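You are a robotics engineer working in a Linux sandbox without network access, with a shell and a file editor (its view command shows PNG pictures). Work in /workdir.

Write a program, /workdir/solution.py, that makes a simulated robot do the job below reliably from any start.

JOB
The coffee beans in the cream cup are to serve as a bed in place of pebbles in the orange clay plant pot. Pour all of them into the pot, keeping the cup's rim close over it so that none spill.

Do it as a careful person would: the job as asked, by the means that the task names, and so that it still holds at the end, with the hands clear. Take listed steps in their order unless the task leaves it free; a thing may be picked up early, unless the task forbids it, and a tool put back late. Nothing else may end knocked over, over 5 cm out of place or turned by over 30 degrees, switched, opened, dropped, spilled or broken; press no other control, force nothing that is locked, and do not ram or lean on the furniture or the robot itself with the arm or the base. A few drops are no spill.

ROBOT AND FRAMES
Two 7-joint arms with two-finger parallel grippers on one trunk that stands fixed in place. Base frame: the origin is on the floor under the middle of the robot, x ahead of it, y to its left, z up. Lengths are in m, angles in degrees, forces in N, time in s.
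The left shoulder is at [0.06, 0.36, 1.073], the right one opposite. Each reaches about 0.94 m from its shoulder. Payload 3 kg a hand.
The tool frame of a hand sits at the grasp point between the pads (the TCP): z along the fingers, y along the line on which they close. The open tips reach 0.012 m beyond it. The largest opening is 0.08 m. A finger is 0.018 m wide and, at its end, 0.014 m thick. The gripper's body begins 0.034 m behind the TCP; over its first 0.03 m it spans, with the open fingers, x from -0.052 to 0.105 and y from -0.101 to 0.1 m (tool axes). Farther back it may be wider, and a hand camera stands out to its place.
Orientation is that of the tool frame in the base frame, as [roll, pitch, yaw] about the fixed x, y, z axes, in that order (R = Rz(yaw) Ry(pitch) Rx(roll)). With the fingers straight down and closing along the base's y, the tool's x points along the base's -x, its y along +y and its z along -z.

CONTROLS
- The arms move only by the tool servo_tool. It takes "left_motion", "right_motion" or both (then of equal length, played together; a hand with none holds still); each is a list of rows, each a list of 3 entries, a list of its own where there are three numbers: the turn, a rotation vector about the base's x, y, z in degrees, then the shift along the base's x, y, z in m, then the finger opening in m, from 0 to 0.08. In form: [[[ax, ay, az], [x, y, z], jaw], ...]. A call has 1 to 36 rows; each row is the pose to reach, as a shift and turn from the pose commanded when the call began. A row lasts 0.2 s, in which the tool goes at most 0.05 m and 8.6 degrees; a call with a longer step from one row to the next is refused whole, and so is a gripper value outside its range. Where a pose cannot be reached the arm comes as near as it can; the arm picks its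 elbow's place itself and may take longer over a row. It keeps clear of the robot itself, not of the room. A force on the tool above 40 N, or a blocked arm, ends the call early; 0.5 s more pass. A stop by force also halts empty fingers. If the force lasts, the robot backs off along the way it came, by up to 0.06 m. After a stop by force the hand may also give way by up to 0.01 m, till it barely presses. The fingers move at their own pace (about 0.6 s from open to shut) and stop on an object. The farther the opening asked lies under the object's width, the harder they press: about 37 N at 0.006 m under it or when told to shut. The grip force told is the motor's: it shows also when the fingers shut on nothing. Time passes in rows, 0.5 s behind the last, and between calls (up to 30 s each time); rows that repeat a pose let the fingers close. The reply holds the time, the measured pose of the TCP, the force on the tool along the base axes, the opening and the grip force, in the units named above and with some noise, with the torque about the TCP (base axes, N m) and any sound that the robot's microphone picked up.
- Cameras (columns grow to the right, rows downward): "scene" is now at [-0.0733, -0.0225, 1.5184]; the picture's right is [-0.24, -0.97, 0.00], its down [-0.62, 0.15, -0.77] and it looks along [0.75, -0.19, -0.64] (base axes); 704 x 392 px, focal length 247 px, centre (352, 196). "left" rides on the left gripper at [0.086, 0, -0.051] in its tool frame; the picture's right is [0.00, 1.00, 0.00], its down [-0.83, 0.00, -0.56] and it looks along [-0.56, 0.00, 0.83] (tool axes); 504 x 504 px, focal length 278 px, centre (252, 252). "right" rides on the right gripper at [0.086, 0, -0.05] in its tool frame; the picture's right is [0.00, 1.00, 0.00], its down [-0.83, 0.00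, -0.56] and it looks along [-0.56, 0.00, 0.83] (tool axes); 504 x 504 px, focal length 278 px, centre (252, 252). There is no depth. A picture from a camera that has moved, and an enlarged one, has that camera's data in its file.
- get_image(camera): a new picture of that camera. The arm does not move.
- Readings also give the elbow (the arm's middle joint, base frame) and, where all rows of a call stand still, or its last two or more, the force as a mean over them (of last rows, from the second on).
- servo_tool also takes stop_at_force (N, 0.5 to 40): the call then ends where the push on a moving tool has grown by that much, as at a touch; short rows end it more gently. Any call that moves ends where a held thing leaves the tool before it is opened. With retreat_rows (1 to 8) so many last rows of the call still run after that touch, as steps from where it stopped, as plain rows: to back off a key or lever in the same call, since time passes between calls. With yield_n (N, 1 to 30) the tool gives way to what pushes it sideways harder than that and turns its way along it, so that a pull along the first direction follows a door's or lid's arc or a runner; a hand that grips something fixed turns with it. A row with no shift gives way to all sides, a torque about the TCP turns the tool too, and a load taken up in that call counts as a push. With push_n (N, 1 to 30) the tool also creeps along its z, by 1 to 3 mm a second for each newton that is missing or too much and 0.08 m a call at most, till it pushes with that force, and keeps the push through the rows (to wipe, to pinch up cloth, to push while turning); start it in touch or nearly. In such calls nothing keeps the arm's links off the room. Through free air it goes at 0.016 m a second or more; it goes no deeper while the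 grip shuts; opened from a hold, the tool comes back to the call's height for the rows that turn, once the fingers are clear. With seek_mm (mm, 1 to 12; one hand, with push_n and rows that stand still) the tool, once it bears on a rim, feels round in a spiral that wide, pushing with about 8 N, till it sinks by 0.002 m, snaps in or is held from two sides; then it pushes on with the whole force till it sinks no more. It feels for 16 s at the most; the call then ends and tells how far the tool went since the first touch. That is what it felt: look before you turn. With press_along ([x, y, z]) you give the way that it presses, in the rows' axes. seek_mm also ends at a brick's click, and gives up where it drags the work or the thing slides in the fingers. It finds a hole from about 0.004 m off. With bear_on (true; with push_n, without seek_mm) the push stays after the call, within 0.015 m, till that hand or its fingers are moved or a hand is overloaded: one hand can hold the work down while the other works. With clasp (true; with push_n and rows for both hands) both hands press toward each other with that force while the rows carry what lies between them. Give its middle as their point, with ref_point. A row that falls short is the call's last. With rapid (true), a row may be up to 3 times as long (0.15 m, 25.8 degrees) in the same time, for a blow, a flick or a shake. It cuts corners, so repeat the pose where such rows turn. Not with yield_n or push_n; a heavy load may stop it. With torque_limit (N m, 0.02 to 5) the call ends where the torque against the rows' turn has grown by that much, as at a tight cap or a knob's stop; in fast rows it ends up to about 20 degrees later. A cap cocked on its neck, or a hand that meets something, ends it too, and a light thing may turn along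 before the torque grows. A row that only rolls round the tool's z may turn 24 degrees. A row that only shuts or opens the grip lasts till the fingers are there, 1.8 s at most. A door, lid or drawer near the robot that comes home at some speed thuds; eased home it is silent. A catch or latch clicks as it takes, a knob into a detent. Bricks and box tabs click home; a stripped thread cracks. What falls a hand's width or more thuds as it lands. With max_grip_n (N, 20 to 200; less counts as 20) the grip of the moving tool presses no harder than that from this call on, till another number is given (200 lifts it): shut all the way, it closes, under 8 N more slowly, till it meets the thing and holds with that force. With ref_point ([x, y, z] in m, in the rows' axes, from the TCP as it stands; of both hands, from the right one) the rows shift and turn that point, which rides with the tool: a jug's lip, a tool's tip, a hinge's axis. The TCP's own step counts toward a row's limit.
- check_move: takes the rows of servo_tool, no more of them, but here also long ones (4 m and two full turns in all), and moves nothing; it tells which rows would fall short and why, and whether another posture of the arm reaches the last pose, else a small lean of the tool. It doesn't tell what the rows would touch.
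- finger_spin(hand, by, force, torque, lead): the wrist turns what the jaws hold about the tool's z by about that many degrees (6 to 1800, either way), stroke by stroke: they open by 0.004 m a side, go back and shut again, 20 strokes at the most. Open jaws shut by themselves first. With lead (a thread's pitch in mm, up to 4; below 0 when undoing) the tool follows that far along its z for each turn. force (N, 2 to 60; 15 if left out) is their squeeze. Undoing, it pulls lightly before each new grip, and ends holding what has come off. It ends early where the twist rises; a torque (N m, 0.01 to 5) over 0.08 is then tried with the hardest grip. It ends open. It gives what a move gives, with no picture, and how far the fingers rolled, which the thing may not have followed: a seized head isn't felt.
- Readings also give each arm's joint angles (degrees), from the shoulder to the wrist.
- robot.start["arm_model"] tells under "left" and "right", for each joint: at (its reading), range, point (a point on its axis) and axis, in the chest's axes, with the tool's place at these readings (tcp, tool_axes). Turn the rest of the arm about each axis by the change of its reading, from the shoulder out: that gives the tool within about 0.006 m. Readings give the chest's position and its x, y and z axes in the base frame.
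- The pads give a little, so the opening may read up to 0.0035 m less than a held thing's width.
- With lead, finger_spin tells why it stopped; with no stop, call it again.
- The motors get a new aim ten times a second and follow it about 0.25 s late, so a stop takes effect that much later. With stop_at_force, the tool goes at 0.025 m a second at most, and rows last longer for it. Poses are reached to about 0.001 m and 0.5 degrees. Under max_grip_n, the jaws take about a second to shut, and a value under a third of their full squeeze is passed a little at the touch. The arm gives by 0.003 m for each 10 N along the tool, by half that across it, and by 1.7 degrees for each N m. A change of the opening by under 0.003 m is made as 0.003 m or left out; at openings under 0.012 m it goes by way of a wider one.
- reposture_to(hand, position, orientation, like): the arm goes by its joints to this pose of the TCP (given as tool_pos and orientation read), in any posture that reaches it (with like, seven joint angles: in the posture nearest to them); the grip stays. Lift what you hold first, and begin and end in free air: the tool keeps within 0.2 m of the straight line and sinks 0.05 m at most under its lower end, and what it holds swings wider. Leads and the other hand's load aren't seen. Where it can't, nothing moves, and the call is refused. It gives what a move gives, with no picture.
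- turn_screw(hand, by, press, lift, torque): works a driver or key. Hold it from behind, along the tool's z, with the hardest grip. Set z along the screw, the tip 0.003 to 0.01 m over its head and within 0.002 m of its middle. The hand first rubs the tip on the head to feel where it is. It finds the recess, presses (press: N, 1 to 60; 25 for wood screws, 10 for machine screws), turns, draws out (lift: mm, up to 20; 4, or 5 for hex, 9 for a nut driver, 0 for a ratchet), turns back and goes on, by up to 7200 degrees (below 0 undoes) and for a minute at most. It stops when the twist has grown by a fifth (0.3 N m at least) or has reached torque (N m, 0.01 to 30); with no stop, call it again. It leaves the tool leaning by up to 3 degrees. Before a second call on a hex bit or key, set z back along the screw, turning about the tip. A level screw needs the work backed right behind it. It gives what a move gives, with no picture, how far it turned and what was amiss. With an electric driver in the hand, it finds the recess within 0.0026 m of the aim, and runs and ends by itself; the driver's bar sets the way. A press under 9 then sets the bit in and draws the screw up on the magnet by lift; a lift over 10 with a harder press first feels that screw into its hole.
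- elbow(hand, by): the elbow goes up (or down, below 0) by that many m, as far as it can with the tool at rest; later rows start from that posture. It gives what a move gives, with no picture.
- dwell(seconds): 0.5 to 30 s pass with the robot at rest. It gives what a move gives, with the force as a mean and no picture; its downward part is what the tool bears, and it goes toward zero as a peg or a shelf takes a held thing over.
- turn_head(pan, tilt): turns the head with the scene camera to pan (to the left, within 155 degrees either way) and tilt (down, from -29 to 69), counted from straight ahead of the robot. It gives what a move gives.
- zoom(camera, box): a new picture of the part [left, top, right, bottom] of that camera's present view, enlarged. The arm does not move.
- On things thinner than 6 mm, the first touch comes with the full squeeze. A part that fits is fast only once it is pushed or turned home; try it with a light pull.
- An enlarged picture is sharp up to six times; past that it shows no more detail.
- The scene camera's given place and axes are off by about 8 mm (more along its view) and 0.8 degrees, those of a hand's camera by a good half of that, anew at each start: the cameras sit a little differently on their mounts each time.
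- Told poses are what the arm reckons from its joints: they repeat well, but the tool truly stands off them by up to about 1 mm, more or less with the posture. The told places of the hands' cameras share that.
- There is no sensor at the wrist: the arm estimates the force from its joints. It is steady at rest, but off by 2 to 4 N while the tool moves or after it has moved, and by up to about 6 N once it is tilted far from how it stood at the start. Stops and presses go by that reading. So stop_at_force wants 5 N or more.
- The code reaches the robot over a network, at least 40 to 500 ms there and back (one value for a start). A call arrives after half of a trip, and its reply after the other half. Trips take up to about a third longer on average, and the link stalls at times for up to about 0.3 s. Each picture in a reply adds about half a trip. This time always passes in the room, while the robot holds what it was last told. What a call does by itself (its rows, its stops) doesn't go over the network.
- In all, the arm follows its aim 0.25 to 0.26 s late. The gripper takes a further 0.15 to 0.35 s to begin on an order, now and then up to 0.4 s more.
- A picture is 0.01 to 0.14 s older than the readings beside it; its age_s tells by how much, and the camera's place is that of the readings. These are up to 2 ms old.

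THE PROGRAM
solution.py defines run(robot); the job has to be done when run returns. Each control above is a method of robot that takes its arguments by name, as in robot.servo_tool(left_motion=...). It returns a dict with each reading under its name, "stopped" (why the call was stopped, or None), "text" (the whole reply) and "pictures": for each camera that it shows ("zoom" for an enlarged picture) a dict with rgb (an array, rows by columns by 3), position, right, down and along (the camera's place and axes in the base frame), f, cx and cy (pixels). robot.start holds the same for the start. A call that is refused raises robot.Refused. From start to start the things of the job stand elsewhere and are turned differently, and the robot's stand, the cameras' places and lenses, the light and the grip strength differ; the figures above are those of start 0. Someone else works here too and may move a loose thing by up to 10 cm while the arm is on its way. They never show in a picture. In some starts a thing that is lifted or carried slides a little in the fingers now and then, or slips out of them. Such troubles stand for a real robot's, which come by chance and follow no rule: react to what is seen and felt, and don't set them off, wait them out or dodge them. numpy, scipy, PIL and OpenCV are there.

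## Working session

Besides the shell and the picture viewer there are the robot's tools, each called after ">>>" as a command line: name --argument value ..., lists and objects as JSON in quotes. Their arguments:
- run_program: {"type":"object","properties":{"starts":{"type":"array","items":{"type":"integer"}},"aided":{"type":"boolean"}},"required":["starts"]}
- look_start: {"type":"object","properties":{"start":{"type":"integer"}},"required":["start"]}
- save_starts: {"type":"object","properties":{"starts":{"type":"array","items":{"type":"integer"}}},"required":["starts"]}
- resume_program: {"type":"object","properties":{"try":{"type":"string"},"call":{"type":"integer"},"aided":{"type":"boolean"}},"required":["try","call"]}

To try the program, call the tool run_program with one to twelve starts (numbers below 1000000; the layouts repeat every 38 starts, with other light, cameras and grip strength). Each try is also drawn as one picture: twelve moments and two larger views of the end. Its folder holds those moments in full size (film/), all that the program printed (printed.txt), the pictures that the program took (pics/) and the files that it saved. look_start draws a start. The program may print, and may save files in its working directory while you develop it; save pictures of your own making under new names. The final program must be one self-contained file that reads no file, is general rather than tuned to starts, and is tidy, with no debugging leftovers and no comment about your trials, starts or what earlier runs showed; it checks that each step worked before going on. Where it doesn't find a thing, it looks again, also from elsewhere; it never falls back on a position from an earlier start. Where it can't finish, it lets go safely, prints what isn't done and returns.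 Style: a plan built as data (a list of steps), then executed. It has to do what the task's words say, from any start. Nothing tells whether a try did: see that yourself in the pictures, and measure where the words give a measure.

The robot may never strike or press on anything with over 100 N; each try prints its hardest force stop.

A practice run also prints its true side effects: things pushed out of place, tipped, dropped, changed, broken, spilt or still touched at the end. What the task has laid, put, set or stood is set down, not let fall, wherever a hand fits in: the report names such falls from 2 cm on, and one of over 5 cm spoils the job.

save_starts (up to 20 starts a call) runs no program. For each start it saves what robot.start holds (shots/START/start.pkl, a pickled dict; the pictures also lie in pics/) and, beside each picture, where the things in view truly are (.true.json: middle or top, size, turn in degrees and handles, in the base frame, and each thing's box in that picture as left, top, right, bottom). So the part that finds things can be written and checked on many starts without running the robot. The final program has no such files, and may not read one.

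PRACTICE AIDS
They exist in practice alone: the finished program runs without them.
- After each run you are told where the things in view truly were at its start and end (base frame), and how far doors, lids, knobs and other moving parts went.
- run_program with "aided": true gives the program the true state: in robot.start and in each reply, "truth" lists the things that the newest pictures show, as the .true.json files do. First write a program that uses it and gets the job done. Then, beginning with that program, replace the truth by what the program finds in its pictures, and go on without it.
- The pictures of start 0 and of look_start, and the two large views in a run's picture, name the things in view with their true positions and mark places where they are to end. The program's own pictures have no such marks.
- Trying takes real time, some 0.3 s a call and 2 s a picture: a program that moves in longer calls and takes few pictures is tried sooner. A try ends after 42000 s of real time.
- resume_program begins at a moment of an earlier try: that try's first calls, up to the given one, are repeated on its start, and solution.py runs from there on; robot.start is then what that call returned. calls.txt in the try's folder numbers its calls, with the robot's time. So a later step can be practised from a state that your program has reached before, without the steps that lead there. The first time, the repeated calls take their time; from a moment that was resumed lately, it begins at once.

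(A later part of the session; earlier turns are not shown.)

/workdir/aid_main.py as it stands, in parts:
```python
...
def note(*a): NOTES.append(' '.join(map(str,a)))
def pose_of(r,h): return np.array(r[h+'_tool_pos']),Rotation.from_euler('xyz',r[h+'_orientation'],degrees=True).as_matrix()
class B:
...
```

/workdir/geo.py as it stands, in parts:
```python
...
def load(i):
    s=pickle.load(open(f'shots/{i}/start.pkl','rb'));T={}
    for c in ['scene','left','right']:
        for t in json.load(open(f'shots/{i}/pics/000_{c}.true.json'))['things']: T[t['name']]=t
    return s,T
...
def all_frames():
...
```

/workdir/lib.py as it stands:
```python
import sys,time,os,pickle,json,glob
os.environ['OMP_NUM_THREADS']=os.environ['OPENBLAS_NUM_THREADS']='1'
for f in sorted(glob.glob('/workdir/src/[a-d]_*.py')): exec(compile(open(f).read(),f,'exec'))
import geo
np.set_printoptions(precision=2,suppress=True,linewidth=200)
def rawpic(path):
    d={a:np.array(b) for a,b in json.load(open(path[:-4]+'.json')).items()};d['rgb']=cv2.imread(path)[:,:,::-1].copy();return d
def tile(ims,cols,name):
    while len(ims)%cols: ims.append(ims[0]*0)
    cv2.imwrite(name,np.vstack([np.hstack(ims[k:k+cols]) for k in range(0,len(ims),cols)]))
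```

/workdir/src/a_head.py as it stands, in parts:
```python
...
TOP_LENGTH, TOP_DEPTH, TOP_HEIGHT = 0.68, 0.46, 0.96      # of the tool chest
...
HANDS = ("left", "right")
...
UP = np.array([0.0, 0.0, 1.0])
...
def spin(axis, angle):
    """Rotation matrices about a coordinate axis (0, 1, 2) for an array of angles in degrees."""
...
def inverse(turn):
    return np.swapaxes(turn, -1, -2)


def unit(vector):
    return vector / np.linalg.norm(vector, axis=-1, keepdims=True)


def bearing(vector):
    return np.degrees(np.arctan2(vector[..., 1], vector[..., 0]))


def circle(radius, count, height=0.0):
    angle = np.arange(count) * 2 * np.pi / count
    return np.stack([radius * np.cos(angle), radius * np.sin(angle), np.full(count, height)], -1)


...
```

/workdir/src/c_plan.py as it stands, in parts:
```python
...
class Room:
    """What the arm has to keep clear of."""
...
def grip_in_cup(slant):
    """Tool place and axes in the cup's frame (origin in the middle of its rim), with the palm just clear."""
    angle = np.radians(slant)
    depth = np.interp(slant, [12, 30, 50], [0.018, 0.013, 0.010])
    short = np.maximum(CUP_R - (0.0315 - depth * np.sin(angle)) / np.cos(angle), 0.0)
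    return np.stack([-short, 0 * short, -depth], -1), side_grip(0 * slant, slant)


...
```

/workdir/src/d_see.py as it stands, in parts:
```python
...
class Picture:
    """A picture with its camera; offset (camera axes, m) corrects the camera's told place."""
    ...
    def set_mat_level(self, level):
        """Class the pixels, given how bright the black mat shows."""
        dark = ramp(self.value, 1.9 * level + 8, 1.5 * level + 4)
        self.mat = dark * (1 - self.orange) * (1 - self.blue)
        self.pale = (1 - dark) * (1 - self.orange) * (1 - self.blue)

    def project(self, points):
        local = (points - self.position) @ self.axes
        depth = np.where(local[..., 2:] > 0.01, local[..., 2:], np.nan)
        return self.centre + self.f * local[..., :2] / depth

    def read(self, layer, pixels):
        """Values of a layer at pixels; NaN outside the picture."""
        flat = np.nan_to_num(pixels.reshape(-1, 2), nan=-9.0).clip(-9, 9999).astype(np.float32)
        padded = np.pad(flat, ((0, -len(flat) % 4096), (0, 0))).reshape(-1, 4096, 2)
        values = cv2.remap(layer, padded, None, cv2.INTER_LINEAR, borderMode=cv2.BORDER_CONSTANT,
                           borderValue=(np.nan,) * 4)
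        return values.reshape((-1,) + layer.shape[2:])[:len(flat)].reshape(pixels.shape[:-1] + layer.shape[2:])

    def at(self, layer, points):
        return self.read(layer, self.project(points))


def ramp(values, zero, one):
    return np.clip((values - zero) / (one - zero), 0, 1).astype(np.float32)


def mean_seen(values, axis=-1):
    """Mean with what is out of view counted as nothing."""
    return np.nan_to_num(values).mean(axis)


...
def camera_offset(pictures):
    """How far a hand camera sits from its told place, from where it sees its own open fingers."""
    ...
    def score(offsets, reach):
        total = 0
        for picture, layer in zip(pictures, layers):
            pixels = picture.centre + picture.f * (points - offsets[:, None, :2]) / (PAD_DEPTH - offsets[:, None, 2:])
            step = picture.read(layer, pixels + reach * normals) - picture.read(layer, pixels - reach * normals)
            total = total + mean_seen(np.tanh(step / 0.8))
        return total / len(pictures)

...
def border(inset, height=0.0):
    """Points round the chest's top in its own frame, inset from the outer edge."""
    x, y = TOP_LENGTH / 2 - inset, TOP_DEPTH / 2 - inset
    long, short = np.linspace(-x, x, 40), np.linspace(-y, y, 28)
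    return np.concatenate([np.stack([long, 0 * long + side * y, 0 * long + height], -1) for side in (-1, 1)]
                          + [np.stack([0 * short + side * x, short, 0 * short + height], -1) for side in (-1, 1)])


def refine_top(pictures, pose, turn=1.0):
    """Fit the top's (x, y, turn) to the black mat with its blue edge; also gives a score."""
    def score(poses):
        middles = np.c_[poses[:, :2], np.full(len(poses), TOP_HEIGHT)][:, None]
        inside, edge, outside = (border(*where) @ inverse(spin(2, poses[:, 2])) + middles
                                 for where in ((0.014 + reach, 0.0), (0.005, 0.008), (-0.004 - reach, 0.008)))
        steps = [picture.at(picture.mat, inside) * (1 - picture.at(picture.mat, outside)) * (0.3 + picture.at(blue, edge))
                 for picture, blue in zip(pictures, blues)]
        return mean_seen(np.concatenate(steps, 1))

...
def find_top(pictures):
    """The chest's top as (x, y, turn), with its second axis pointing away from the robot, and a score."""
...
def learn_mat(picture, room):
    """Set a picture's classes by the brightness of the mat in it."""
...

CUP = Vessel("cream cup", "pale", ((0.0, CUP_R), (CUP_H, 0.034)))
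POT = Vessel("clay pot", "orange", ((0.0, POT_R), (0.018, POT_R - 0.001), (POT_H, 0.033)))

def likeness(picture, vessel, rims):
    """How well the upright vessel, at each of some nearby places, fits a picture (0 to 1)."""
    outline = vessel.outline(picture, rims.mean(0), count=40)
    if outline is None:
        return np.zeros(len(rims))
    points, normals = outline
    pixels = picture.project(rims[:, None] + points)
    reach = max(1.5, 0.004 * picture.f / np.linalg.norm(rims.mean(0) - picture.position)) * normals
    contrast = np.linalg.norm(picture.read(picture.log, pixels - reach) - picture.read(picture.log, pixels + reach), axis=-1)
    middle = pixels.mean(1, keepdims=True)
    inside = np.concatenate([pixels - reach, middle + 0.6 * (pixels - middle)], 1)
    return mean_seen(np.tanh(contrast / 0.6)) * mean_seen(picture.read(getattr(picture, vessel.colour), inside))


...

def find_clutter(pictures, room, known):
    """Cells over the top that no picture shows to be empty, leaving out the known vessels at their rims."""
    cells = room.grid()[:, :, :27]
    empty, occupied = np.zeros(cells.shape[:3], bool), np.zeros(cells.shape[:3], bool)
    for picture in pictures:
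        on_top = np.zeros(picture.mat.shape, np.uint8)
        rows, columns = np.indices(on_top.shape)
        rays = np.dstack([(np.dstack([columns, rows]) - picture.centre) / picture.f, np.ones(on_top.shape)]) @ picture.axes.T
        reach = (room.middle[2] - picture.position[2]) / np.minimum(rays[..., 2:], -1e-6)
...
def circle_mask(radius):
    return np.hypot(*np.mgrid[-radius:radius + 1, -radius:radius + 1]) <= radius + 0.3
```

```bash
cd /workdir && python - <<'E'
p='src/d_see.py';s=open(p).read()
old=s[s.index('def likeness'):s.index('def find_clutter')]
new='''def edge_strength(picture, vessel, pixels, across):
    """How much pixels look like the vessel's edge (0 to 1); across leads from them outward."""
    contrast = picture.read(picture.log, pixels - across) - picture.read(picture.log, pixels + across)
    colour = picture.read(getattr(picture, vessel.colour), pixels - 1.3 * across)
    return np.nan_to_num(np.tanh(np.linalg.norm(contrast, axis=-1) / 1.2) * colour)


def likeness(picture, vessel, rims, slack=0.003):
    """How well the upright vessel, at each of some nearby places, fits a picture (0 to 1)."""
    outline = vessel.outline(picture, rims.mean(0), count=40)
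    if outline is None:
        return np.zeros(len(rims))
    points, normals = outline
    pixels = picture.project(rims[:, None] + points)
    across = max(1.3, slack * picture.scale(rims.mean(0))) * normals
    middle = pixels.mean(1, keepdims=True)
    filled = mean_seen(picture.read(getattr(picture, vessel.colour), middle + 0.8 * (pixels - middle)))
    return edge_strength(picture, vessel, pixels, across).mean(-1) * filled


def search(pictures, room, vessel):
    """The best place for a vessel's rim over the whole top, and its score."""
    step, block = 0.004, 15
    x, y = np.meshgrid(np.arange(-82, 83) * step, np.arange(-52, 53) * step, indexing="ij")
    rims = np.stack([x, y, 0 * x + vessel.height], -1) @ room.axes.T + room.middle
    total = 0
    for picture in pictures:
        scores = np.zeros(x.shape)
        for i in range(0, x.shape[0], block):
            for j in range(0, x.shape[1], block):
                part = np.s_[i:i + block, j:j + block]
                scores[part] = likeness(picture, vessel, rims[part].reshape(-1, 3)).reshape(block, block)
        total = total + 0.7 * ndimage.maximum_filter(scores, 3) + 0.3 * scores
    best = np.unravel_index(np.argmax(total), total.shape)
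    return rims[best], total[best] / len(pictures), total / len(pictures), rims


def fit_outline(picture, vessel, pose_of, spread, reaches=(0.012, 0.006, 0.003, 0.002)):
    """Fit a vessel to the edges in a picture. pose_of gives its (rim, axes) for numbers that start at zero and
    are known to about spread. Gives the pose, and the share of the outline that was found."""
    numbers = np.zeros(len(spread))
    for reach in reaches:
        rim, turn = pose_of(numbers)
        outline = vessel.outline(picture, rim, turn, 96)
        if outline is None:
            return (rim, turn), 0.0
        points, normals = outline
        scale = picture.scale(rim)
        shifts = np.linspace(-1, 1, 41)[:, None, None]
        lines = picture.project(points @ turn.T + rim) + shifts * reach * scale * normals
        strength = edge_strength(picture, vessel, lines, 1.5 * normals)
        pick = np.argmax(strength * (1 - 0.3 * shifts[..., 0] ** 2), 0), np.arange(len(points))
        marks, weight = lines[pick], ramp(strength[pick], 0.05, 0.35)

        def misses(numbers):
            rim, turn = pose_of(numbers)
            off = np.nan_to_num(((picture.project(points @ turn.T + rim) - marks) * normals).sum(-1))
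            return off / (0.0005 * scale + 0.3)

        def residuals(numbers):
            off = misses(numbers)
            return np.r_[weight * off / (1 + (0.002 * off / reach) ** 2) ** 0.4, 3 * numbers / spread]

        numbers = least_squares(residuals, numbers, x_scale=spread, max_nfev=15).x
    return pose_of(numbers), np.mean(weight * (np.abs(misses(numbers)) < 1.8))


def fit_standing(picture, vessel, rim):
    """The rim's middle of a vessel that stands near a place, and the share of its outline that was found."""
    (rim, _), share = fit_outline(picture, vessel, lambda shift: (rim + shift, np.eye(3)), [0.03, 0.03, 0.002])
    return rim, share


'''
s=s.replace(old,new)
s=s.replace('''    def read(self, layer, pixels):''','''    def scale(self, point):
        """Pixels to the metre at a point."""
        return self.f / np.linalg.norm(point - self.position)

    def read(self, layer, pixels):''')
open(p,'w').write(s)
E
cat > t_fit.py <<'E'
from lib import *
rng=np.random.default_rng(0);R={}
for run in (39,40,41,42,43,46,47,48,51,69):
    s,L=pickle.load(open(f'runs/006_start{run}/log.pkl','rb'));off=camera_offset([Picture(s['pictures']['right'])])[0]
    D=[Picture(s['pictures']['scene']),Picture(s['pictures']['left']),Picture(s['pictures']['right'],off)]
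    pose,_=find_top(D);room=Room(np.r_[pose[:2],TOP_HEIGHT],spin(2,pose[2]))
    for e in L:
        if e['cam']!='right':continue
        for V,nm,tags in ((CUP,'coffee bean cup',('sv','high','standoff','near','end')),(POT,'clay pot',('sv','high','lift2','t50','t70'))):
            if e['tag'] in tags and nm in e['T']:
                P=learn_mat(Picture(e['pic'],off),room);rim=np.array(e['T'][nm]['centre'])+V.height/2*UP
                t0=time.time();f,sh=fit_standing(P,V,rim+np.r_[rng.normal(size=2)*0.005,0])
                v=unit((rim-P.position)*[1,1,0]);d=(f-rim)*1e3
                R.setdefault((V.name,e['tag']),[]).append(f'{d@v:.1f},{d@np.cross(UP,v):.1f},{d[2]:.1f}/{sh:.2f}')
print(time.time()-t0)
for k,v in R.items():print(k,' '.join(v))
E
timeout 400 python t_fit.py
cat > t_srch.py <<'E'
from lib import *
D,F,REF=geo.all_frames();O=pickle.load(open('offs.pkl','rb'))
for i in eval(sys.argv[1]):
    s,T=D[i]
    pics=[Picture(s['pictures']['scene'])]+[Picture(s['pictures'][h],O[i][h]) for h in HANDS]
    pose,sc=find_top(pics);room=Room(np.r_[pose[:2],TOP_HEIGHT],spin(2,pose[2]));t0=time.time()
    for p in pics:learn_mat(p,room)
    pics[0].position[:2]+=pose[:2]-refine_top(pics[:1],pose,0)[0][:2]
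    out=f'{i}'
    for V,nm in((CUP,'coffee bean cup'),(POT,'clay pot')):
        rim,sc,tot,rims=search(pics,room,V)
        out+=f' | {np.linalg.norm(rim[:2]-T[nm]["centre"][:2])*1e3:.0f} {sc:.2f} {tot[np.linalg.norm(rims-rim,axis=-1)>0.05].max():.2f}'
    print(out,'t%.1f'%(time.time()-t0),end='  ||  ' if i%3<2 else '\n',flush=True)
E
timeout 400 python t_srch.py 'range(38)'
```

```text
0.015428781509399414
('cream cup', 'sv') 3.1,5.2,0.7/1.00 -2.7,2.7,-0.0/0.90 -2.8,-4.4,0.4/1.00 -2.6,1.1,0.6/1.00 -7.8,-4.5,-0.2/0.94 4.9,1.8,0.8/1.00 14.0,2.6,0.6/1.00 2.1,1.1,0.7/1.00 0.4,-1.0,0.5/1.00 -5.3,-3.6,0.9/1.00
('clay pot', 'sv') 9.3,4.8,0.2/0.97 1.3,2.7,-0.6/0.97 -5.4,-5.2,-0.8/0.98 0.9,1.7,0.0/1.00 -2.8,-1.1,0.0/1.00 5.6,1.8,0.1/0.96 20.0,2.0,0.6/0.81 1.5,0.7,-0.4/0.98 5.7,-0.3,0.4/1.00 -5.8,-3.9,0.2/0.99
('cream cup', 'high') -2.5,-2.5,1.8/1.00 -1.2,-0.6,0.7/0.91 2.5,-0.1,1.2/0.90 -0.3,-0.7,1.2/0.90 0.9,1.2,1.2/1.00 -1.8,-0.9,2.0/1.00 -3.2,-0.7,1.0/0.98 -0.4,-0.0,1.6/1.00 -0.7,-0.5,1.5/1.00 0.6,1.8,1.7/0.99
('clay pot', 'high') -2.3,-2.9,-0.4/1.00 -3.5,4.8,0.0/0.00 4.7,-11.3,0.0/0.00 2.9,-9.9,0.0/0.00 7.8,-1.8,1.2/0.89 -1.9,1.6,-0.0/0.12 -2.8,0.5,-0.9/1.00 5.7,7.6,0.0/0.00 0.6,2.7,-0.9/0.99 6.1,4.0,0.0/0.00
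('cream cup', 'standoff') -1.7,-1.3,0.8/1.00 -1.0,-0.4,0.3/0.74 1.0,0.1,0.7/0.82 -0.7,-0.3,0.3/0.76 0.1,-0.4,1.5/1.00 -1.4,-0.1,1.5/1.00 -1.5,-0.4,-0.6/0.88 -1.2,0.3,1.2/0.90 -0.2,0.4,1.2/0.74 -1.7,0.9,2.0/1.00
('cream cup', 'near') -1.1,-0.4,0.9/0.93 -1.5,-0.3,0.6/0.89 -0.0,-0.4,1.0/0.84 -1.1,0.4,0.5/0.87 0.1,-0.7,1.0/0.97 -1.0,0.3,1.3/1.00 -0.7,0.0,0.2/0.87 -1.0,0.4,1.3/0.96 0.5,1.2,0.1/0.80 -1.6,1.1,1.4/0.99
('clay pot', 'lift2') -2.1,-1.5,-0.2/0.73 2.7,-0.6,0.0/0.00 2.3,-2.3,0.0/0.00 -5.4,-2.4,0.0/0.00 7.0,-2.0,-0.1/0.37 0.6,-0.9,0.0/0.00 7.1,3.8,-0.5/0.21 2.0,4.5,0.0/0.00 1.8,2.8,-1.3/0.94 -0.5,-5.4,0.0/0.00
('clay pot', 't50') 0.3,0.4,-1.4/0.58 0.5,0.8,-0.1/0.31 -2.3,-1.2,1.3/0.98 0.3,-0.0,0.4/0.77 0.2,0.6,0.5/0.78 0.0,-0.2,0.3/0.81 0.9,-0.3,-0.5/0.82 -0.9,-0.5,0.8/0.84 -0.2,-0.6,0.3/0.80 0.8,0.3,-1.1/0.67
('clay pot', 't70') -0.4,1.2,-0.8/0.81 0.9,1.6,0.1/0.47 -2.1,-0.6,0.8/0.81 0.1,-0.5,-0.1/0.67 -0.1,1.0,0.7/0.82 -0.8,-0.1,-0.2/0.49 0.4,-1.0,-0.4/0.70 -1.0,-0.7,0.0/0.71 4.7,-0.4,-1.4/0.59 0.5,1.4,0.7/0.72
('cream cup', 'end') -2.3,-3.3,1.8/1.00 -8.4,2.3,-0.1/0.66 1.1,-0.4,0.2/0.61 -0.5,-1.8,1.2/0.92 1.4,1.5,1.2/1.00 -1.2,-1.3,2.0/1.00 -3.8,-0.8,1.1/1.00 -0.5,-0.7,1.6/0.99 -0.6,-1.0,1.5/1.00 0.6,1.6,1.5/0.99
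0 | 4 0.61 0.42 | 4 0.63 0.09 t0.8  ||  1 | 1 0.58 0.31 | 4 0.58 0.09 t0.8  ||  2 | 3 0.52 0.34 | 2 0.61 0.11 t0.8
3 | 6 0.52 0.34 | 2 0.65 0.07 t0.7  ||  4 | 5 0.65 0.30 | 1 0.48 0.05 t0.7  ||  5 | 359 0.38 0.37 | 6 0.59 0.09 t0.7
6 | 3 0.54 0.31 | 2 0.69 0.12 t0.7  ||  7 | 4 0.66 0.42 | 4 0.68 0.07 t0.7  ||  8 | 8 0.72 0.34 | 5 0.71 0.07 t0.7
9 | 3 0.50 0.33 | 5 0.40 0.13 t0.7  ||  10 | 3 0.71 0.34 | 3 0.61 0.06 t0.7  ||  11 | 9 0.63 0.39 | 4 0.69 0.10 t0.7
12 | 3 0.61 0.30 | 3 0.66 0.09 t0.7  ||  13 | 3 0.81 0.42 | 6 0.66 0.13 t0.7  ||  14 | 1 0.54 0.37 | 2 0.63 0.07 t0.7
15 | 2 0.68 0.33 | 2 0.63 0.07 t0.7  ||  16 | 4 0.75 0.41 | 4 0.58 0.11 t0.7  ||  17 | 6 0.61 0.32 | 4 0.44 0.08 t0.7
18 | 9 0.54 0.33 | 6 0.71 0.11 t0.7  ||  19 | 5 0.75 0.29 | 2 0.62 0.11 t0.7  ||  20 | 1 0.67 0.36 | 4 0.61 0.08 t0.8
21 | 7 0.49 0.41 | 4 0.66 0.09 t0.8  ||  22 | 4 0.42 0.35 | 3 0.50 0.06 t0.8  ||  23 | 5 0.53 0.44 | 5 0.60 0.08 t0.7
24 | 3 0.57 0.36 | 2 0.52 0.06 t0.7  ||  25 | 6 0.72 0.30 | 2 0.65 0.07 t0.8  ||  26 | 6 0.68 0.26 | 3 0.46 0.06 t0.7
27 | 0 0.77 0.46 | 3 0.42 0.10 t0.7  ||  28 | 5 0.43 0.30 | 2 0.66 0.11 t0.7  ||  29 | 6 0.58 0.37 | 4 0.68 0.08 t0.7
30 | 2 0.62 0.44 | 0 0.66 0.10 t0.8  ||  31 | 5 0.49 0.29 | 2 0.40 0.05 t0.7  ||  32 | 6 0.66 0.40 | 6 0.58 0.10 t0.7
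33 | 5 0.72 0.37 | 5 0.71 0.08 t0.7  ||  34 | 2 0.71 0.45 | 1 0.73 0.08 t0.7  ||  35 | 6 0.49 0.35 | 4 0.61 0.08 t0.7
36 | 3 0.69 0.31 | 2 0.44 0.06 t0.8  ||  37 | 6 0.56 0.43 | 2 0.63 0.09 t0.8  ||  
```

```bash
cd /workdir && cat > t_col.py <<'E'
from lib import *
import matplotlib
E
cat > t_col.py <<'E'
from lib import *
D,F,REF=geo.all_frames();O=pickle.load(open('offs.pkl','rb'));pts=[];ims=[]
for i in range(38):
    s,T=D[i]
    pics=[Picture(s['pictures']['scene'])]+[Picture(s['pictures'][h],O[i][h]) for h in HANDS]
    pose,sc=find_top(pics);room=Room(np.r_[pose[:2],TOP_HEIGHT],spin(2,pose[2]))
    for p in pics:learn_mat(p,room)
    pics[0].position[:2]+=pose[:2]-refine_top(pics[:1],pose,0)[0][:2]
    rim,sc,tot,rims=search(pics,room,CUP);true=np.array(T['coffee bean cup']['centre'])+.04*UP
    tot[np.linalg.norm(rims-true,axis=-1)<0.05]=0;second=rims[np.unravel_index(tot.argmax(),tot.shape)]
    for k,r in enumerate((true,second)):
        for j,P in enumerate(pics):
            spots=np.concatenate([border(x) for x in np.arange(0.03,0.22,0.02)])@room.axes.T+room.middle
            m=P.at(P.rgb,spots);m=m[P.at(P.mat,spots)>0.9].mean(0)
            q=np.concatenate([circle(0.025,20,-d) for d in (0.01,0.03,0.05,0.07)])+r;c=P.at(P.rgb,q);ok=P.at(P.pale,q)>0.9
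            if ok.sum()>20:
                c=np.median(c[ok],0);pts.append((k,j,c[1]/c[0],c[2]/c[0],c[1]/c[0]/(m[1]/m[0]),c[2]/c[0]/(m[2]/m[0])))
        if i%3==2:
            P=pics[2];u=P.project(r-0.04*UP);w=int(P.scale(r)*0.16)
            ims.append(cv2.resize(cv2.getRectSubPix(s['pictures']['right']['rgb'][:,:,::-1].copy(),(w,w),tuple(map(float,u))),(160,160),interpolation=cv2.INTER_CUBIC))
pts=np.array(pts);im=np.full((480,1280,3),255,'u1')
for k,j,a,b,c,d in pts:
    for o,(x,y) in enumerate(((a,b),(c,d))):cv2.circle(im,(int(o*640+(x-0.7)*1500),int(480-(y-0.4)*650)),3,(0,0,255) if k else (0,160,0),-1 if j else 1)
tile(ims,8,'v/b.png');cv2.imwrite('v/a.png',np.vstack([im,cv2.imread('v/b.png')]))
for k in(0,1):print(np.percentile(pts[pts[:,0]==k,2:],[2,10,50,90,98],axis=0))
E
timeout 400 python t_col.py
```

```text
[[0.79 0.57 0.93 0.77]
 [0.84 0.63 0.96 0.83]
 [0.89 0.71 1.01 0.93]
 [0.93 0.79 1.03 0.98]
 [0.95 0.82 1.05 1.02]]
[[0.82 0.59 0.94 0.78]
 [0.87 0.71 1.03 1.05]
 [0.93 0.84 1.05 1.09]
 [0.97 0.92 1.08 1.14]
 [0.99 0.95 1.09 1.18]]
```

View /workdir/v/a.png

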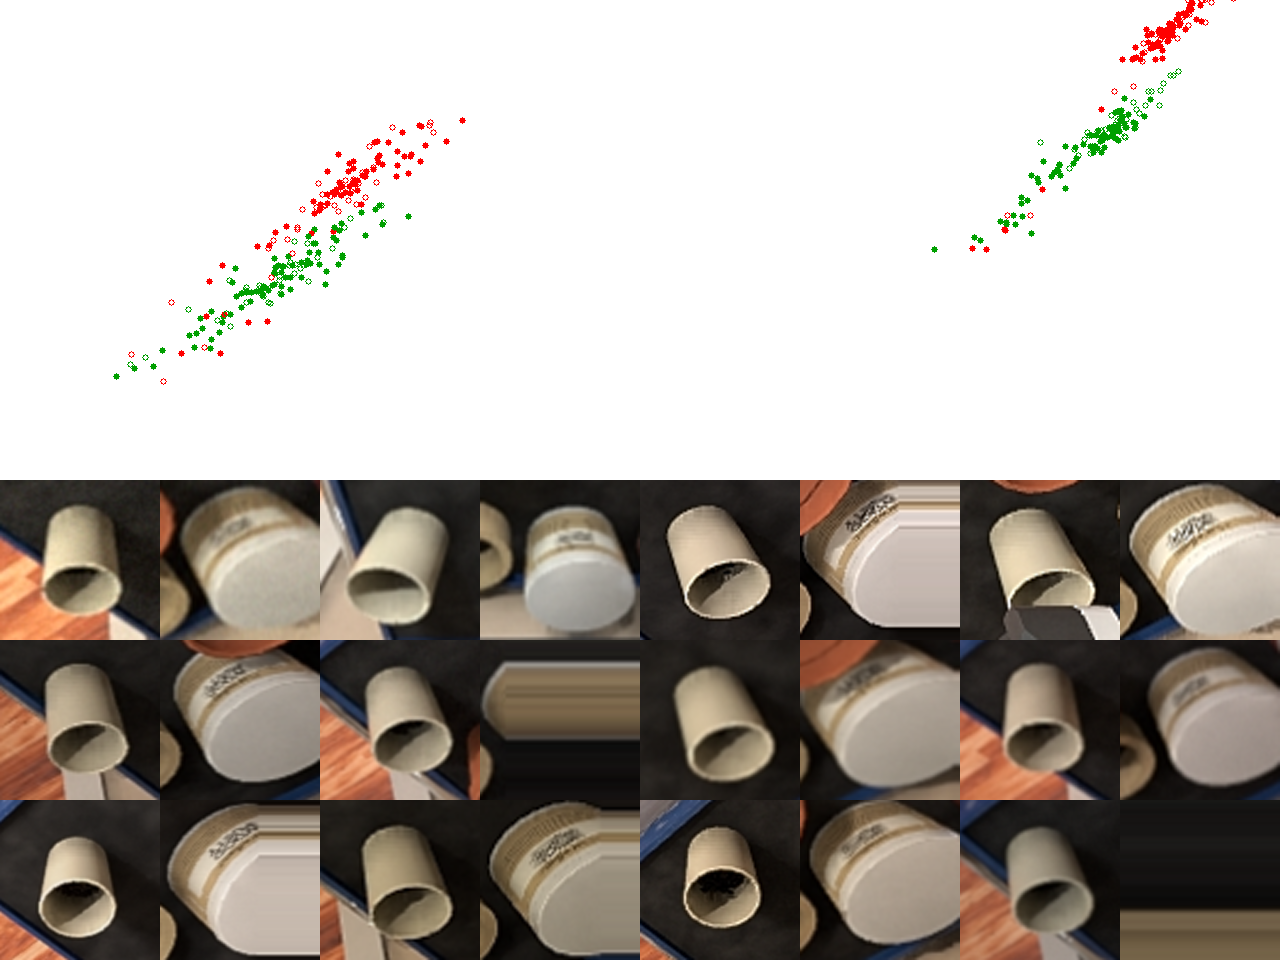

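```bash
cd /workdir && python - <<'E'
p='src/d_see.py';s=open(p).read()
s=s.replace('''    return edge_strength(picture, vessel, pixels, across).mean(-1) * filled
''','''    near = spin(2, bearing(picture.position - rims.mean(0)) + np.linspace(-50, 50, 7))[..., 0] * vessel.radius
    wall, mouth = (picture.at(picture.log[..., 0], rims[:, None] + part * near) for part in (1.05, 0.65))
    hollow = mean_seen(ramp(wall - mouth, 0.0, 0.5))
    return edge_strength(picture, vessel, pixels, across).mean(-1) * filled * (0.4 + 0.6 * hollow)
''')
open(p,'w').write(s)
E
timeout 400 python t_srch.py 'range(38)'
```

```text
0 | 3 0.53 0.18 | 4 0.59 0.04 t0.9  ||  1 | 3 0.52 0.17 | 4 0.50 0.04 t0.9  ||  2 | 5 0.45 0.15 | 2 0.56 0.05 t0.9
3 | 1 0.43 0.14 | 2 0.60 0.03 t0.9  ||  4 | 5 0.60 0.15 | 1 0.41 0.02 t0.9  ||  5 | 6 0.26 0.17 | 6 0.52 0.05 t0.9
6 | 3 0.45 0.14 | 3 0.59 0.08 t1.0  ||  7 | 4 0.61 0.18 | 4 0.62 0.03 t0.9  ||  8 | 7 0.67 0.14 | 5 0.67 0.03 t0.9
9 | 3 0.47 0.15 | 5 0.33 0.07 t0.9  ||  10 | 4 0.61 0.14 | 3 0.58 0.04 t1.0  ||  11 | 9 0.55 0.17 | 4 0.64 0.04 t0.9
12 | 3 0.54 0.18 | 3 0.62 0.05 t0.9  ||  13 | 3 0.77 0.17 | 6 0.55 0.07 t1.0  ||  14 | 1 0.47 0.16 | 2 0.59 0.03 t1.0
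15 | 2 0.61 0.14 | 2 0.58 0.03 t0.9  ||  16 | 4 0.68 0.18 | 4 0.46 0.05 t1.0  ||  17 | 6 0.54 0.14 | 4 0.34 0.04 t1.0
18 | 9 0.45 0.17 | 6 0.61 0.06 t1.0  ||  19 | 5 0.69 0.17 | 2 0.51 0.05 t0.9  ||  20 | 4 0.62 0.15 | 4 0.57 0.04 t0.9
21 | 5 0.42 0.17 | 4 0.62 0.04 t0.9  ||  22 | 8 0.34 0.17 | 6 0.40 0.03 t0.9  ||  23 | 5 0.46 0.19 | 5 0.53 0.05 t0.9
24 | 3 0.52 0.18 | 2 0.45 0.03 t0.9  ||  25 | 6 0.67 0.13 | 2 0.61 0.04 t1.0  ||  26 | 6 0.63 0.16 | 8 0.41 0.02 t1.0
27 | 4 0.71 0.19 | 3 0.34 0.04 t0.9  ||  28 | 5 0.35 0.16 | 2 0.60 0.05 t0.9  ||  29 | 6 0.51 0.17 | 4 0.60 0.04 t0.9
30 | 2 0.56 0.18 | 0 0.61 0.04 t0.9  ||  31 | 5 0.45 0.18 | 2 0.33 0.02 t0.9  ||  32 | 2 0.58 0.17 | 6 0.54 0.04 t0.9
33 | 5 0.65 0.17 | 5 0.65 0.04 t0.9  ||  34 | 2 0.65 0.19 | 1 0.64 0.04 t0.9  ||  35 | 8 0.42 0.15 | 4 0.54 0.04 t0.9
36 | 3 0.64 0.17 | 2 0.40 0.03 t0.9  ||  37 | 7 0.50 0.18 | 2 0.58 0.04 t0.9  ||  
```

```bash
cd /workdir && sed -i 's/CUP = Vessel("cream cup", "pale", ((0.0, CUP_R), /CUP = Vessel("cream cup", "pale", ((0.0, CUP_R + 0.0003), /' src/d_see.py && cat >> src/d_see.py <<'E'


def fit_held(picture, tool, cup):
    """The pose of the cup that is expected at a pose in the fingers, and the share of its outline that was found."""
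    def pose_of(numbers):
        swing = Rotation.from_rotvec(numbers[3] * tool[1][:, 1]).as_matrix()
        return tool[0] + swing @ (cup[0] - tool[0]) + tool[1] @ numbers[:3], swing @ cup[1]

    return fit_outline(picture, CUP, pose_of, [0.015, 0.002, 0.015, 0.15])
E
cat > t_held.py <<'E'
from lib import *
import re
def pose_of(r,h): return np.array(r[h+'_tool_pos']),Rotation.from_euler('xyz',r[h+'_orientation'],degrees=True).as_matrix()
ims=[]
for run in (39,40,41,42,43,46,47,48,51,69):
    s,L=pickle.load(open(f'runs/006_start{run}/log.pkl','rb'));off=camera_offset([Picture(s['pictures']['right'])])[0]
    D=[Picture(s['pictures']['scene']),Picture(s['pictures']['left']),Picture(s['pictures']['right'],off)]
    pose,_=find_top(D);room=Room(np.r_[pose[:2],TOP_HEIGHT],spin(2,pose[2]));out=f'{run}:';hold=None
    for e in L:
        if e['cam']!='right' or e['tag'] not in('shut','lift1','lift2','over','t50','t70','t100','t130','up','down'):continue
        tool=pose_of(e['r'],'right');P=learn_mat(Picture(e['pic'],off),room)
        if hold is None:
            slant=np.degrees(np.arcsin(-tool[1][2,2]));hold=grip_in_cup(np.array(slant))
        turn=tool[1]@hold[1].T;exp=(tool[0]-turn@hold[0],turn)
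        (rim,R),sh=fit_held(P,tool,exp);t=e['T'].get('coffee bean cup')
        sw=Rotation.from_matrix(R@turn.T).as_rotvec(degrees=True)@tool[1][:,1]
        if t:
            d=(rim-0.04*R[:,2]-t['centre'])@tool[1]*1e3;tilt=np.degrees(np.arccos(R[2,2]))
            out+=f" {e['tag']} {d[0]:.0f},{d[2]:.0f} a{sw:.0f}({tilt-t['tilt']:.0f}) {sh:.2f}|"
        if run in(40,41) or (run in (39,51) and e['tag'] in('t70','t100','t130','up')):
            im=(255*(e['pic']['rgb'][:,:,::-1]/255.)**0.7).astype('u1').copy()
            for x in P.project(CUP.points()@R.T+rim):
                if np.isfinite(x).all():cv2.circle(im,tuple(x.round().astype(int)),1,(0,255,0),-1)
            im=cv2.resize(im[150:,70:434],(240,234),interpolation=cv2.INTER_AREA);cv2.putText(im,f"{run} {e['tag']}",(3,14),0,.5,(0,255,255),1);ims.append(im)
    print(out)
tile(ims,7,'v/a.png')
E
timeout 400 python t_held.py
```

```text
39: shut -0,-2 a-5(5) 0.86| lift1 0,-2 a-5(5) 0.88| lift2 0,-1 a-1(1) 0.81| over -0,-2 a-2(2) 0.77| t50 0,-1 a-1(1) 0.81| t70 -1,-1 a-4(4) 0.81| t100 0,1 a1(-1) 0.69| t130 8,-10 a-0(0) 0.18| up 0,-2 a-5(5) 0.82| down 0,-2 a-5(5) 0.85|
40: shut -1,-3 a-5(5) 0.96| lift1 -1,1 a-1(0) 0.98| lift2 -2,2 a1(-0) 0.97| over -3,-2 a2(-5) 0.85| t50 -9,-10 a-4(24) 0.95| t70 -11,-11 a-6(29) 0.88| t100 -7,-13 a3(21) 0.58| t130 -49,-3 a1(107) 0.35| up -7,-9 a0(-23) 0.97| down -7,-8 a0(-22) 0.96|
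41: shut 0,-1 a-4(4) 0.98| lift1 1,-1 a-4(4) 0.99| lift2 68,-19 a1(1) 0.25| over -41,-323 a0(0) 0.18| t50 -298,-124 a-0(50) 0.04| t70 -332,-12 a-0(70) 0.05| t100 -320,126 a-1(101) 0.15| t130 -226,227 a0(129) 0.14| up -39,-324 a0(1) 0.20| down 0,-1 a-4(4) 0.69|
42: shut -0,0 a-1(1) 0.80| lift1 -1,1 a-0(0) 0.81| lift2 -2,-4 a-9(8) 0.79| over -0,-1 a-5(4) 0.94| t50 -0,-0 a-1(1) 0.94| t70 -0,1 a-1(1) 0.92| t100 -0,0 a-1(-0) 0.82| t130 12,-6 a-1(0) 0.14| up -0,-1 a-5(4) 0.92| down -1,0 a-5(-0) 0.99|
43: shut 0,-2 a-4(4) 0.96| lift1 0,-2 a-4(4) 0.93| lift2 0,-2 a-4(3) 0.94| over 0,-1 a-3(3) 0.95| t50 0,-1 a-0(1) 0.97| t70 -1,-0 a-0(1) 0.97| t100 -0,-1 a0(1) 0.85| t130 1,-3 a-2(2) 0.78| up 1,-1 a2(-0) 0.88| down -0,-1 a1(-1) 1.00|
46: shut -0,-1 a-5(5) 0.87| lift1 -1,-1 a-5(6) 0.88| lift2 -0,-1 a-6(6) 0.88| over -1,-2 a-6(6) 0.81| t50 0,0 a-1(1) 0.81| t70 0,0 a-0(-0) 0.84| t100 -0,1 a1(-1) 0.63| t130 11,-4 a1(-1) 0.07| up -1,-1 a-5(5) 0.83| down -0,-2 a-5(5) 0.89|
47: shut -0,0 a-1(1) 0.75| lift1 -1,-0 a-0(-0) 0.73| lift2 -1,-1 a-5(5) 0.73| over -1,-0 a-4(4) 0.80| t50 0,-0 a-2(1) 0.77| t70 -0,0 a-2(2) 0.78| t100 1,-0 a-2(2) 0.67| t130 2,-0 a1(-0) 0.19| up -0,0 a-3(4) 0.81| down -0,-0 a-0(1) 0.73|
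48: shut -0,-1 a-5(5) 0.87| lift1 -1,-1 a-5(4) 0.88| lift2 -1,0 a-2(2) 0.81| over -0,-2 a-6(6) 0.86| t50 0,-1 a-4(4) 0.87| t70 0,0 a-3(4) 0.74| t100 6,-10 a1(-1) 0.15| t130 5,-3 a0(-0) 0.06| up -0,-1 a-6(5) 0.88| down -1,-2 a-5(5) 0.86|
51: shut 1,-1 a-1(1) 0.75| lift1 1,-1 a-3(3) 0.78| lift2 -0,0 a-1(2) 0.83| over -0,-0 a-3(4) 0.92| t50 1,-2 a-4(4) 0.96| t70 1,-4 a-5(4) 0.95| t100 1,-3 a-4(4) 0.82| t130 3,-6 a0(4) 0.05| up 0,-1 a1(-3) 0.99| down 1,0 a1(0) 0.86|
69: shut 0,-2 a-0(0) 0.90| lift1 -0,-3 a-3(3) 0.95| lift2 -1,-2 a-2(3) 0.86| over -1,-4 a-4(4) 0.97| t50 -2,-1 a1(-1) 0.90| t70 -1,-0 a1(0) 0.86| t100 -2,-1 a-4(4) 0.64| t130 9,-2 a-3(3) 0.40| up -1,-3 a-2(1) 0.99| down 0,-1 a-2(-1) 0.94|
```

View /workdir/v/a.png

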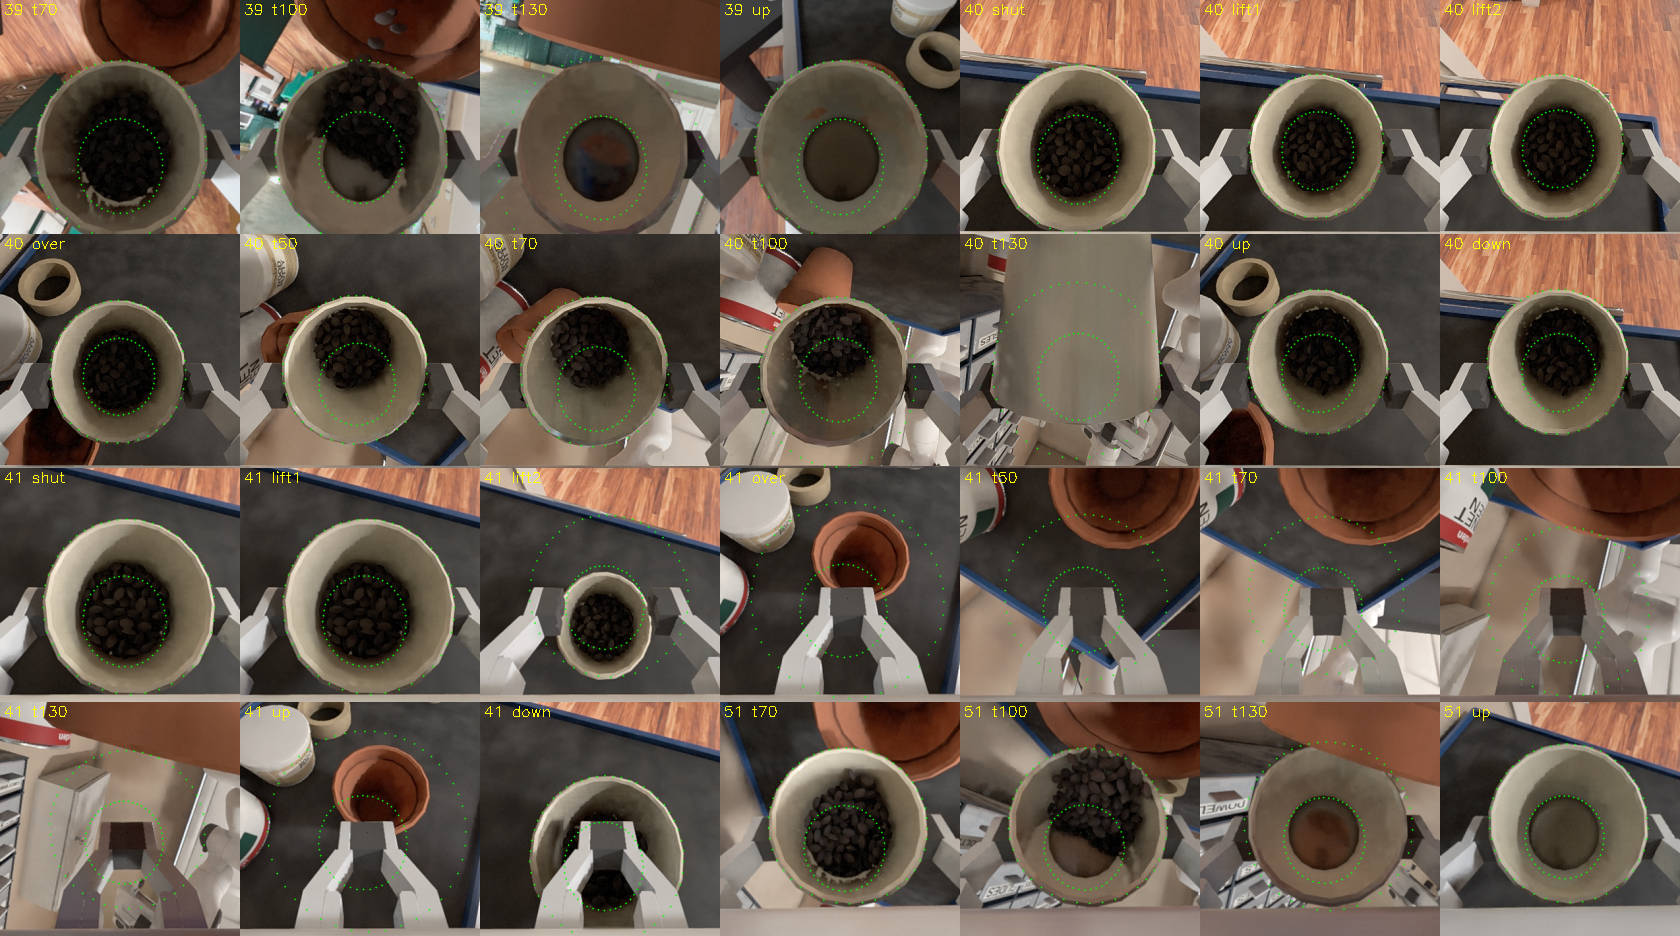

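```bash
cd /workdir && python - <<'E'
p='src/d_see.py';s=open(p).read()
s=s[:s.index('def fit_held')]+'''def wall_value(picture, cup, depth=0.012):
    """How bright the cup's inner wall shows."""
    return np.median(np.nan_to_num(picture.at(picture.value, circle(0.034, 24, -depth) @ cup[1].T + cup[0])))


def fit_held(picture, tool, cup):
    """The pose of a cup that is expected at a pose in the fingers, and the share of its rim that was found.
    The rim gives its place, and the dark ground inside how it has swung about the line of the grip."""
    picture.set_mat_level(0.28 * wall_value(picture, cup))
    rim, turn = cup
    swings = Rotation.from_rotvec(np.outer(np.arange(-30, 31), tool[1][:, 1]), degrees=True).as_matrix()
    wall = np.concatenate([circle(0.033, 32, -depth) for depth in (0.030, 0.040, 0.050, 0.060)])
    ground = np.concatenate([circle(radius, 32, -0.068) for radius in (0.020, 0.024, 0.027, 0.029)])
    for _ in range(3):
        (rim, _), share = fit_outline(picture, CUP, lambda shift: (rim + tool[1] @ shift, turn), [0.015, 0.002, 0.015])
        turns = swings @ cup[1]
        light, dark = (np.nan_to_num(picture.at(picture.log[..., 1], part @ inverse(turns) + rim), nan=4.0).mean(-1)
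                       for part in (wall, ground))
        turn = turns[np.argmax(0.3 * light - dark)]
    return (rim, turn), share


def beans_in(picture, cup):
    """The area (m2) of the dark patches that a picture shows inside the cup."""
    inside = np.zeros(picture.value.shape, np.uint8)
    mouth = picture.project(circle(0.031, 32) @ cup[1].T + cup[0])
    cv2.fillConvexPoly(inside, np.nan_to_num(mouth).astype(np.int32), 1)
    scale = picture.scale(cup[0] - 0.07 * cup[1][:, 2])
    dark = (inside > 0) & (picture.value < 0.27 * wall_value(picture, cup))
    return ndimage.binary_opening(dark, circle_mask(round(0.0018 * scale))).sum() / scale ** 2
'''
open(p,'w').write(s)
p='t_held.py';s=open(p).read()
s=s.replace('''{sh:.2f}|"''','''{sh:.2f} B{beans_in(P,(rim,R))*1e6:.0f}|"''').replace("for run in (39,40,41,","for run in (39,40,")
s=s.replace("        if run in(40,41) or","""        if e['tag'] in('shut','up'):
            w=wall_value(P,(rim,R));v=P.at(P.value,np.concatenate([circle(r,40,-0.07) for r in np.arange(0.002,0.026,0.002)])@R.T+rim);st.append((e['tag'],run,w,*np.percentile(v/w,[0,2,50,90])))
        if run in(40,) or""").replace("ims=[]","ims=[];st=[]")+"for x in sorted(st):print(x[0],np.array(x[1:]))"
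open(p,'w').write(s)
E
timeout 400 python t_held.py
```

```text
39: shut -0,-1 a-3(3) 0.79 B5967| lift1 0,-1 a-4(4) 0.88 B6021| lift2 0,-2 a-4(4) 0.81 B6126| over -0,-3 a-4(4) 0.80 B6087| t50 -2,3 a0(-0) 0.83 B6080| t70 -3,4 a0(-0) 0.80 B6152| t100 7,9 a26(-25) 0.76 B4876| t130 -0,0 a0(-0) 0.80 B1362| up 0,-1 a-1(1) 0.78 B208| down 0,-0 a0(0) 0.79 B105|
40: shut -1,-2 a-3(3) 0.90 B5521| lift1 -1,1 a-1(1) 0.98 B5498| lift2 -1,3 a4(3) 0.99 B5610| over -1,0 a8(1) 0.88 B5143| t50 -3,0 a21(1) 0.98 B4419| t70 -1,-1 a26(-2) 0.81 B3683| t100 -2,1 a29(-4) 0.83 B2352| t130 -52,-18 a-28(134) 0.20 B0| up -3,-2 a18(-5) 1.00 B4868| down -3,-1 a18(-5) 0.96 B4991|
42: shut -0,1 a0(0) 0.86 B5385| lift1 -1,1 a0(0) 0.86 B5398| lift2 -1,0 a0(1) 0.79 B5456| over -0,-1 a-2(1) 0.90 B5378| t50 -0,1 a1(-1) 0.95 B5000| t70 -2,5 a-1(0) 0.82 B4537| t100 2,11 a22(-22) 0.83 B4490| t130 0,0 a-1(0) 0.89 B1290| up -0,-0 a-1(0) 0.89 B66| down -1,-0 a-5(0) 0.99 B414|
43: shut 0,1 a2(2) 0.93 B5197| lift1 -0,1 a3(3) 0.92 B5235| lift2 2,6 a12(12) 0.88 B5510| over 0,1 a3(3) 0.85 B5261| t50 0,-1 a0(1) 0.96 B4212| t70 -1,0 a1(-0) 0.96 B3847| t100 5,11 a27(-23) 0.70 B3346| t130 -0,-1 a0(0) 0.85 B265| up 1,-1 a2(0) 0.90 B0| down -0,-0 a2(0) 1.00 B41|
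46: shut 3,3 a8(8) 0.85 B5449| lift1 1,3 a6(6) 0.84 B5573| lift2 2,3 a8(8) 0.76 B5549| over 1,2 a6(6) 0.79 B5537| t50 1,2 a3(-3) 0.82 B5272| t70 3,4 a10(-9) 0.82 B5131| t100 8,7 a27(-25) 0.75 B3664| t130 -1,1 a-2(2) 0.52 B1221| up -0,-0 a0(0) 0.80 B0| down 0,-0 a0(0) 0.81 B0|
47: shut 0,2 a4(4) 0.75 B5589| lift1 -0,2 a4(2) 0.78 B5643| lift2 -1,2 a3(3) 0.70 B5696| over -0,2 a4(2) 0.73 B5779| t50 0,1 a2(-2) 0.79 B5128| t70 1,3 a3(-3) 0.79 B5005| t100 6,8 a21(-18) 0.68 B3269| t130 0,1 a0(0) 0.76 B0| up 0,1 a0(0) 0.73 B57| down -0,-0 a0(0) 0.77 B182|
48: shut -0,-0 a-4(4) 0.85 B5606| lift1 -1,1 a0(-1) 0.81 B5739| lift2 0,4 a6(6) 0.81 B5724| over 1,2 a5(5) 0.82 B5657| t50 1,0 a0(-0) 0.82 B5035| t70 1,3 a5(-4) 0.80 B4783| t100 7,6 a21(-20) 0.80 B3832| t130 -1,2 a-2(2) 0.64 B2102| up 1,1 a0(0) 0.79 B0| down -1,1 a-1(1) 0.82 B193|
51: shut 1,-2 a-3(3) 0.83 B5174| lift1 1,-2 a-3(3) 0.80 B5216| lift2 0,-2 a-4(4) 0.89 B5282| over -0,-1 a-4(4) 0.93 B5340| t50 1,-1 a0(0) 0.96 B4700| t70 1,-1 a2(-2) 0.95 B4607| t100 9,8 a27(-24) 0.91 B3384| t130 0,-2 a4(1) 0.82 B23| up 1,0 a3(-1) 0.95 B55| down 1,-0 a0(-1) 0.86 B143|
69: shut 0,-4 a-4(4) 0.94 B5675| lift1 -0,-4 a-4(5) 0.90 B5639| lift2 -0,-3 a-4(4) 0.84 B5656| over -1,-4 a-3(3) 0.89 B5738| t50 -2,-2 a0(0) 0.95 B5388| t70 -1,1 a3(-2) 0.93 B5699| t100 2,7 a18(-16) 0.83 B4477| t130 -2,2 a-2(2) 0.81 B1830| up -0,-2 a2(-0) 0.89 B12| down 0,-2 a-3(0) 0.96 B341|
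shut [39.   62.79  0.    0.01  0.04  0.13]
shut [40.   92.92  0.01  0.01  0.08  0.18]
shut [ 42.   113.94   0.     0.01   0.09   0.19]
shut [43.   87.33  0.01  0.01  0.09  0.17]
shut [46.   73.14  0.    0.01  0.06  0.14]
shut [47.   99.62  0.    0.01  0.09  0.18]
shut [48.   76.4   0.    0.01  0.05  0.14]
shut [51.   77.05  0.    0.01  0.06  0.18]
shut [69.   52.06  0.    0.01  0.06  0.16]
up [39.   58.85  0.17  0.33  0.43  0.48]
up [40.   67.06  0.    0.01  0.04  0.13]
up [ 42.   106.79   0.31   0.34   0.4    0.43]
up [ 43.   109.29   0.26   0.31   0.42   0.48]
up [ 46.   114.76   0.3    0.31   0.45   0.48]
up [ 47.   111.33   0.27   0.31   0.41   0.47]
up [48.   82.95  0.31  0.34  0.39  0.44]
up [51.   86.17  0.27  0.34  0.43  0.49]
up [69.   95.12  0.31  0.34  0.41  0.46]
```

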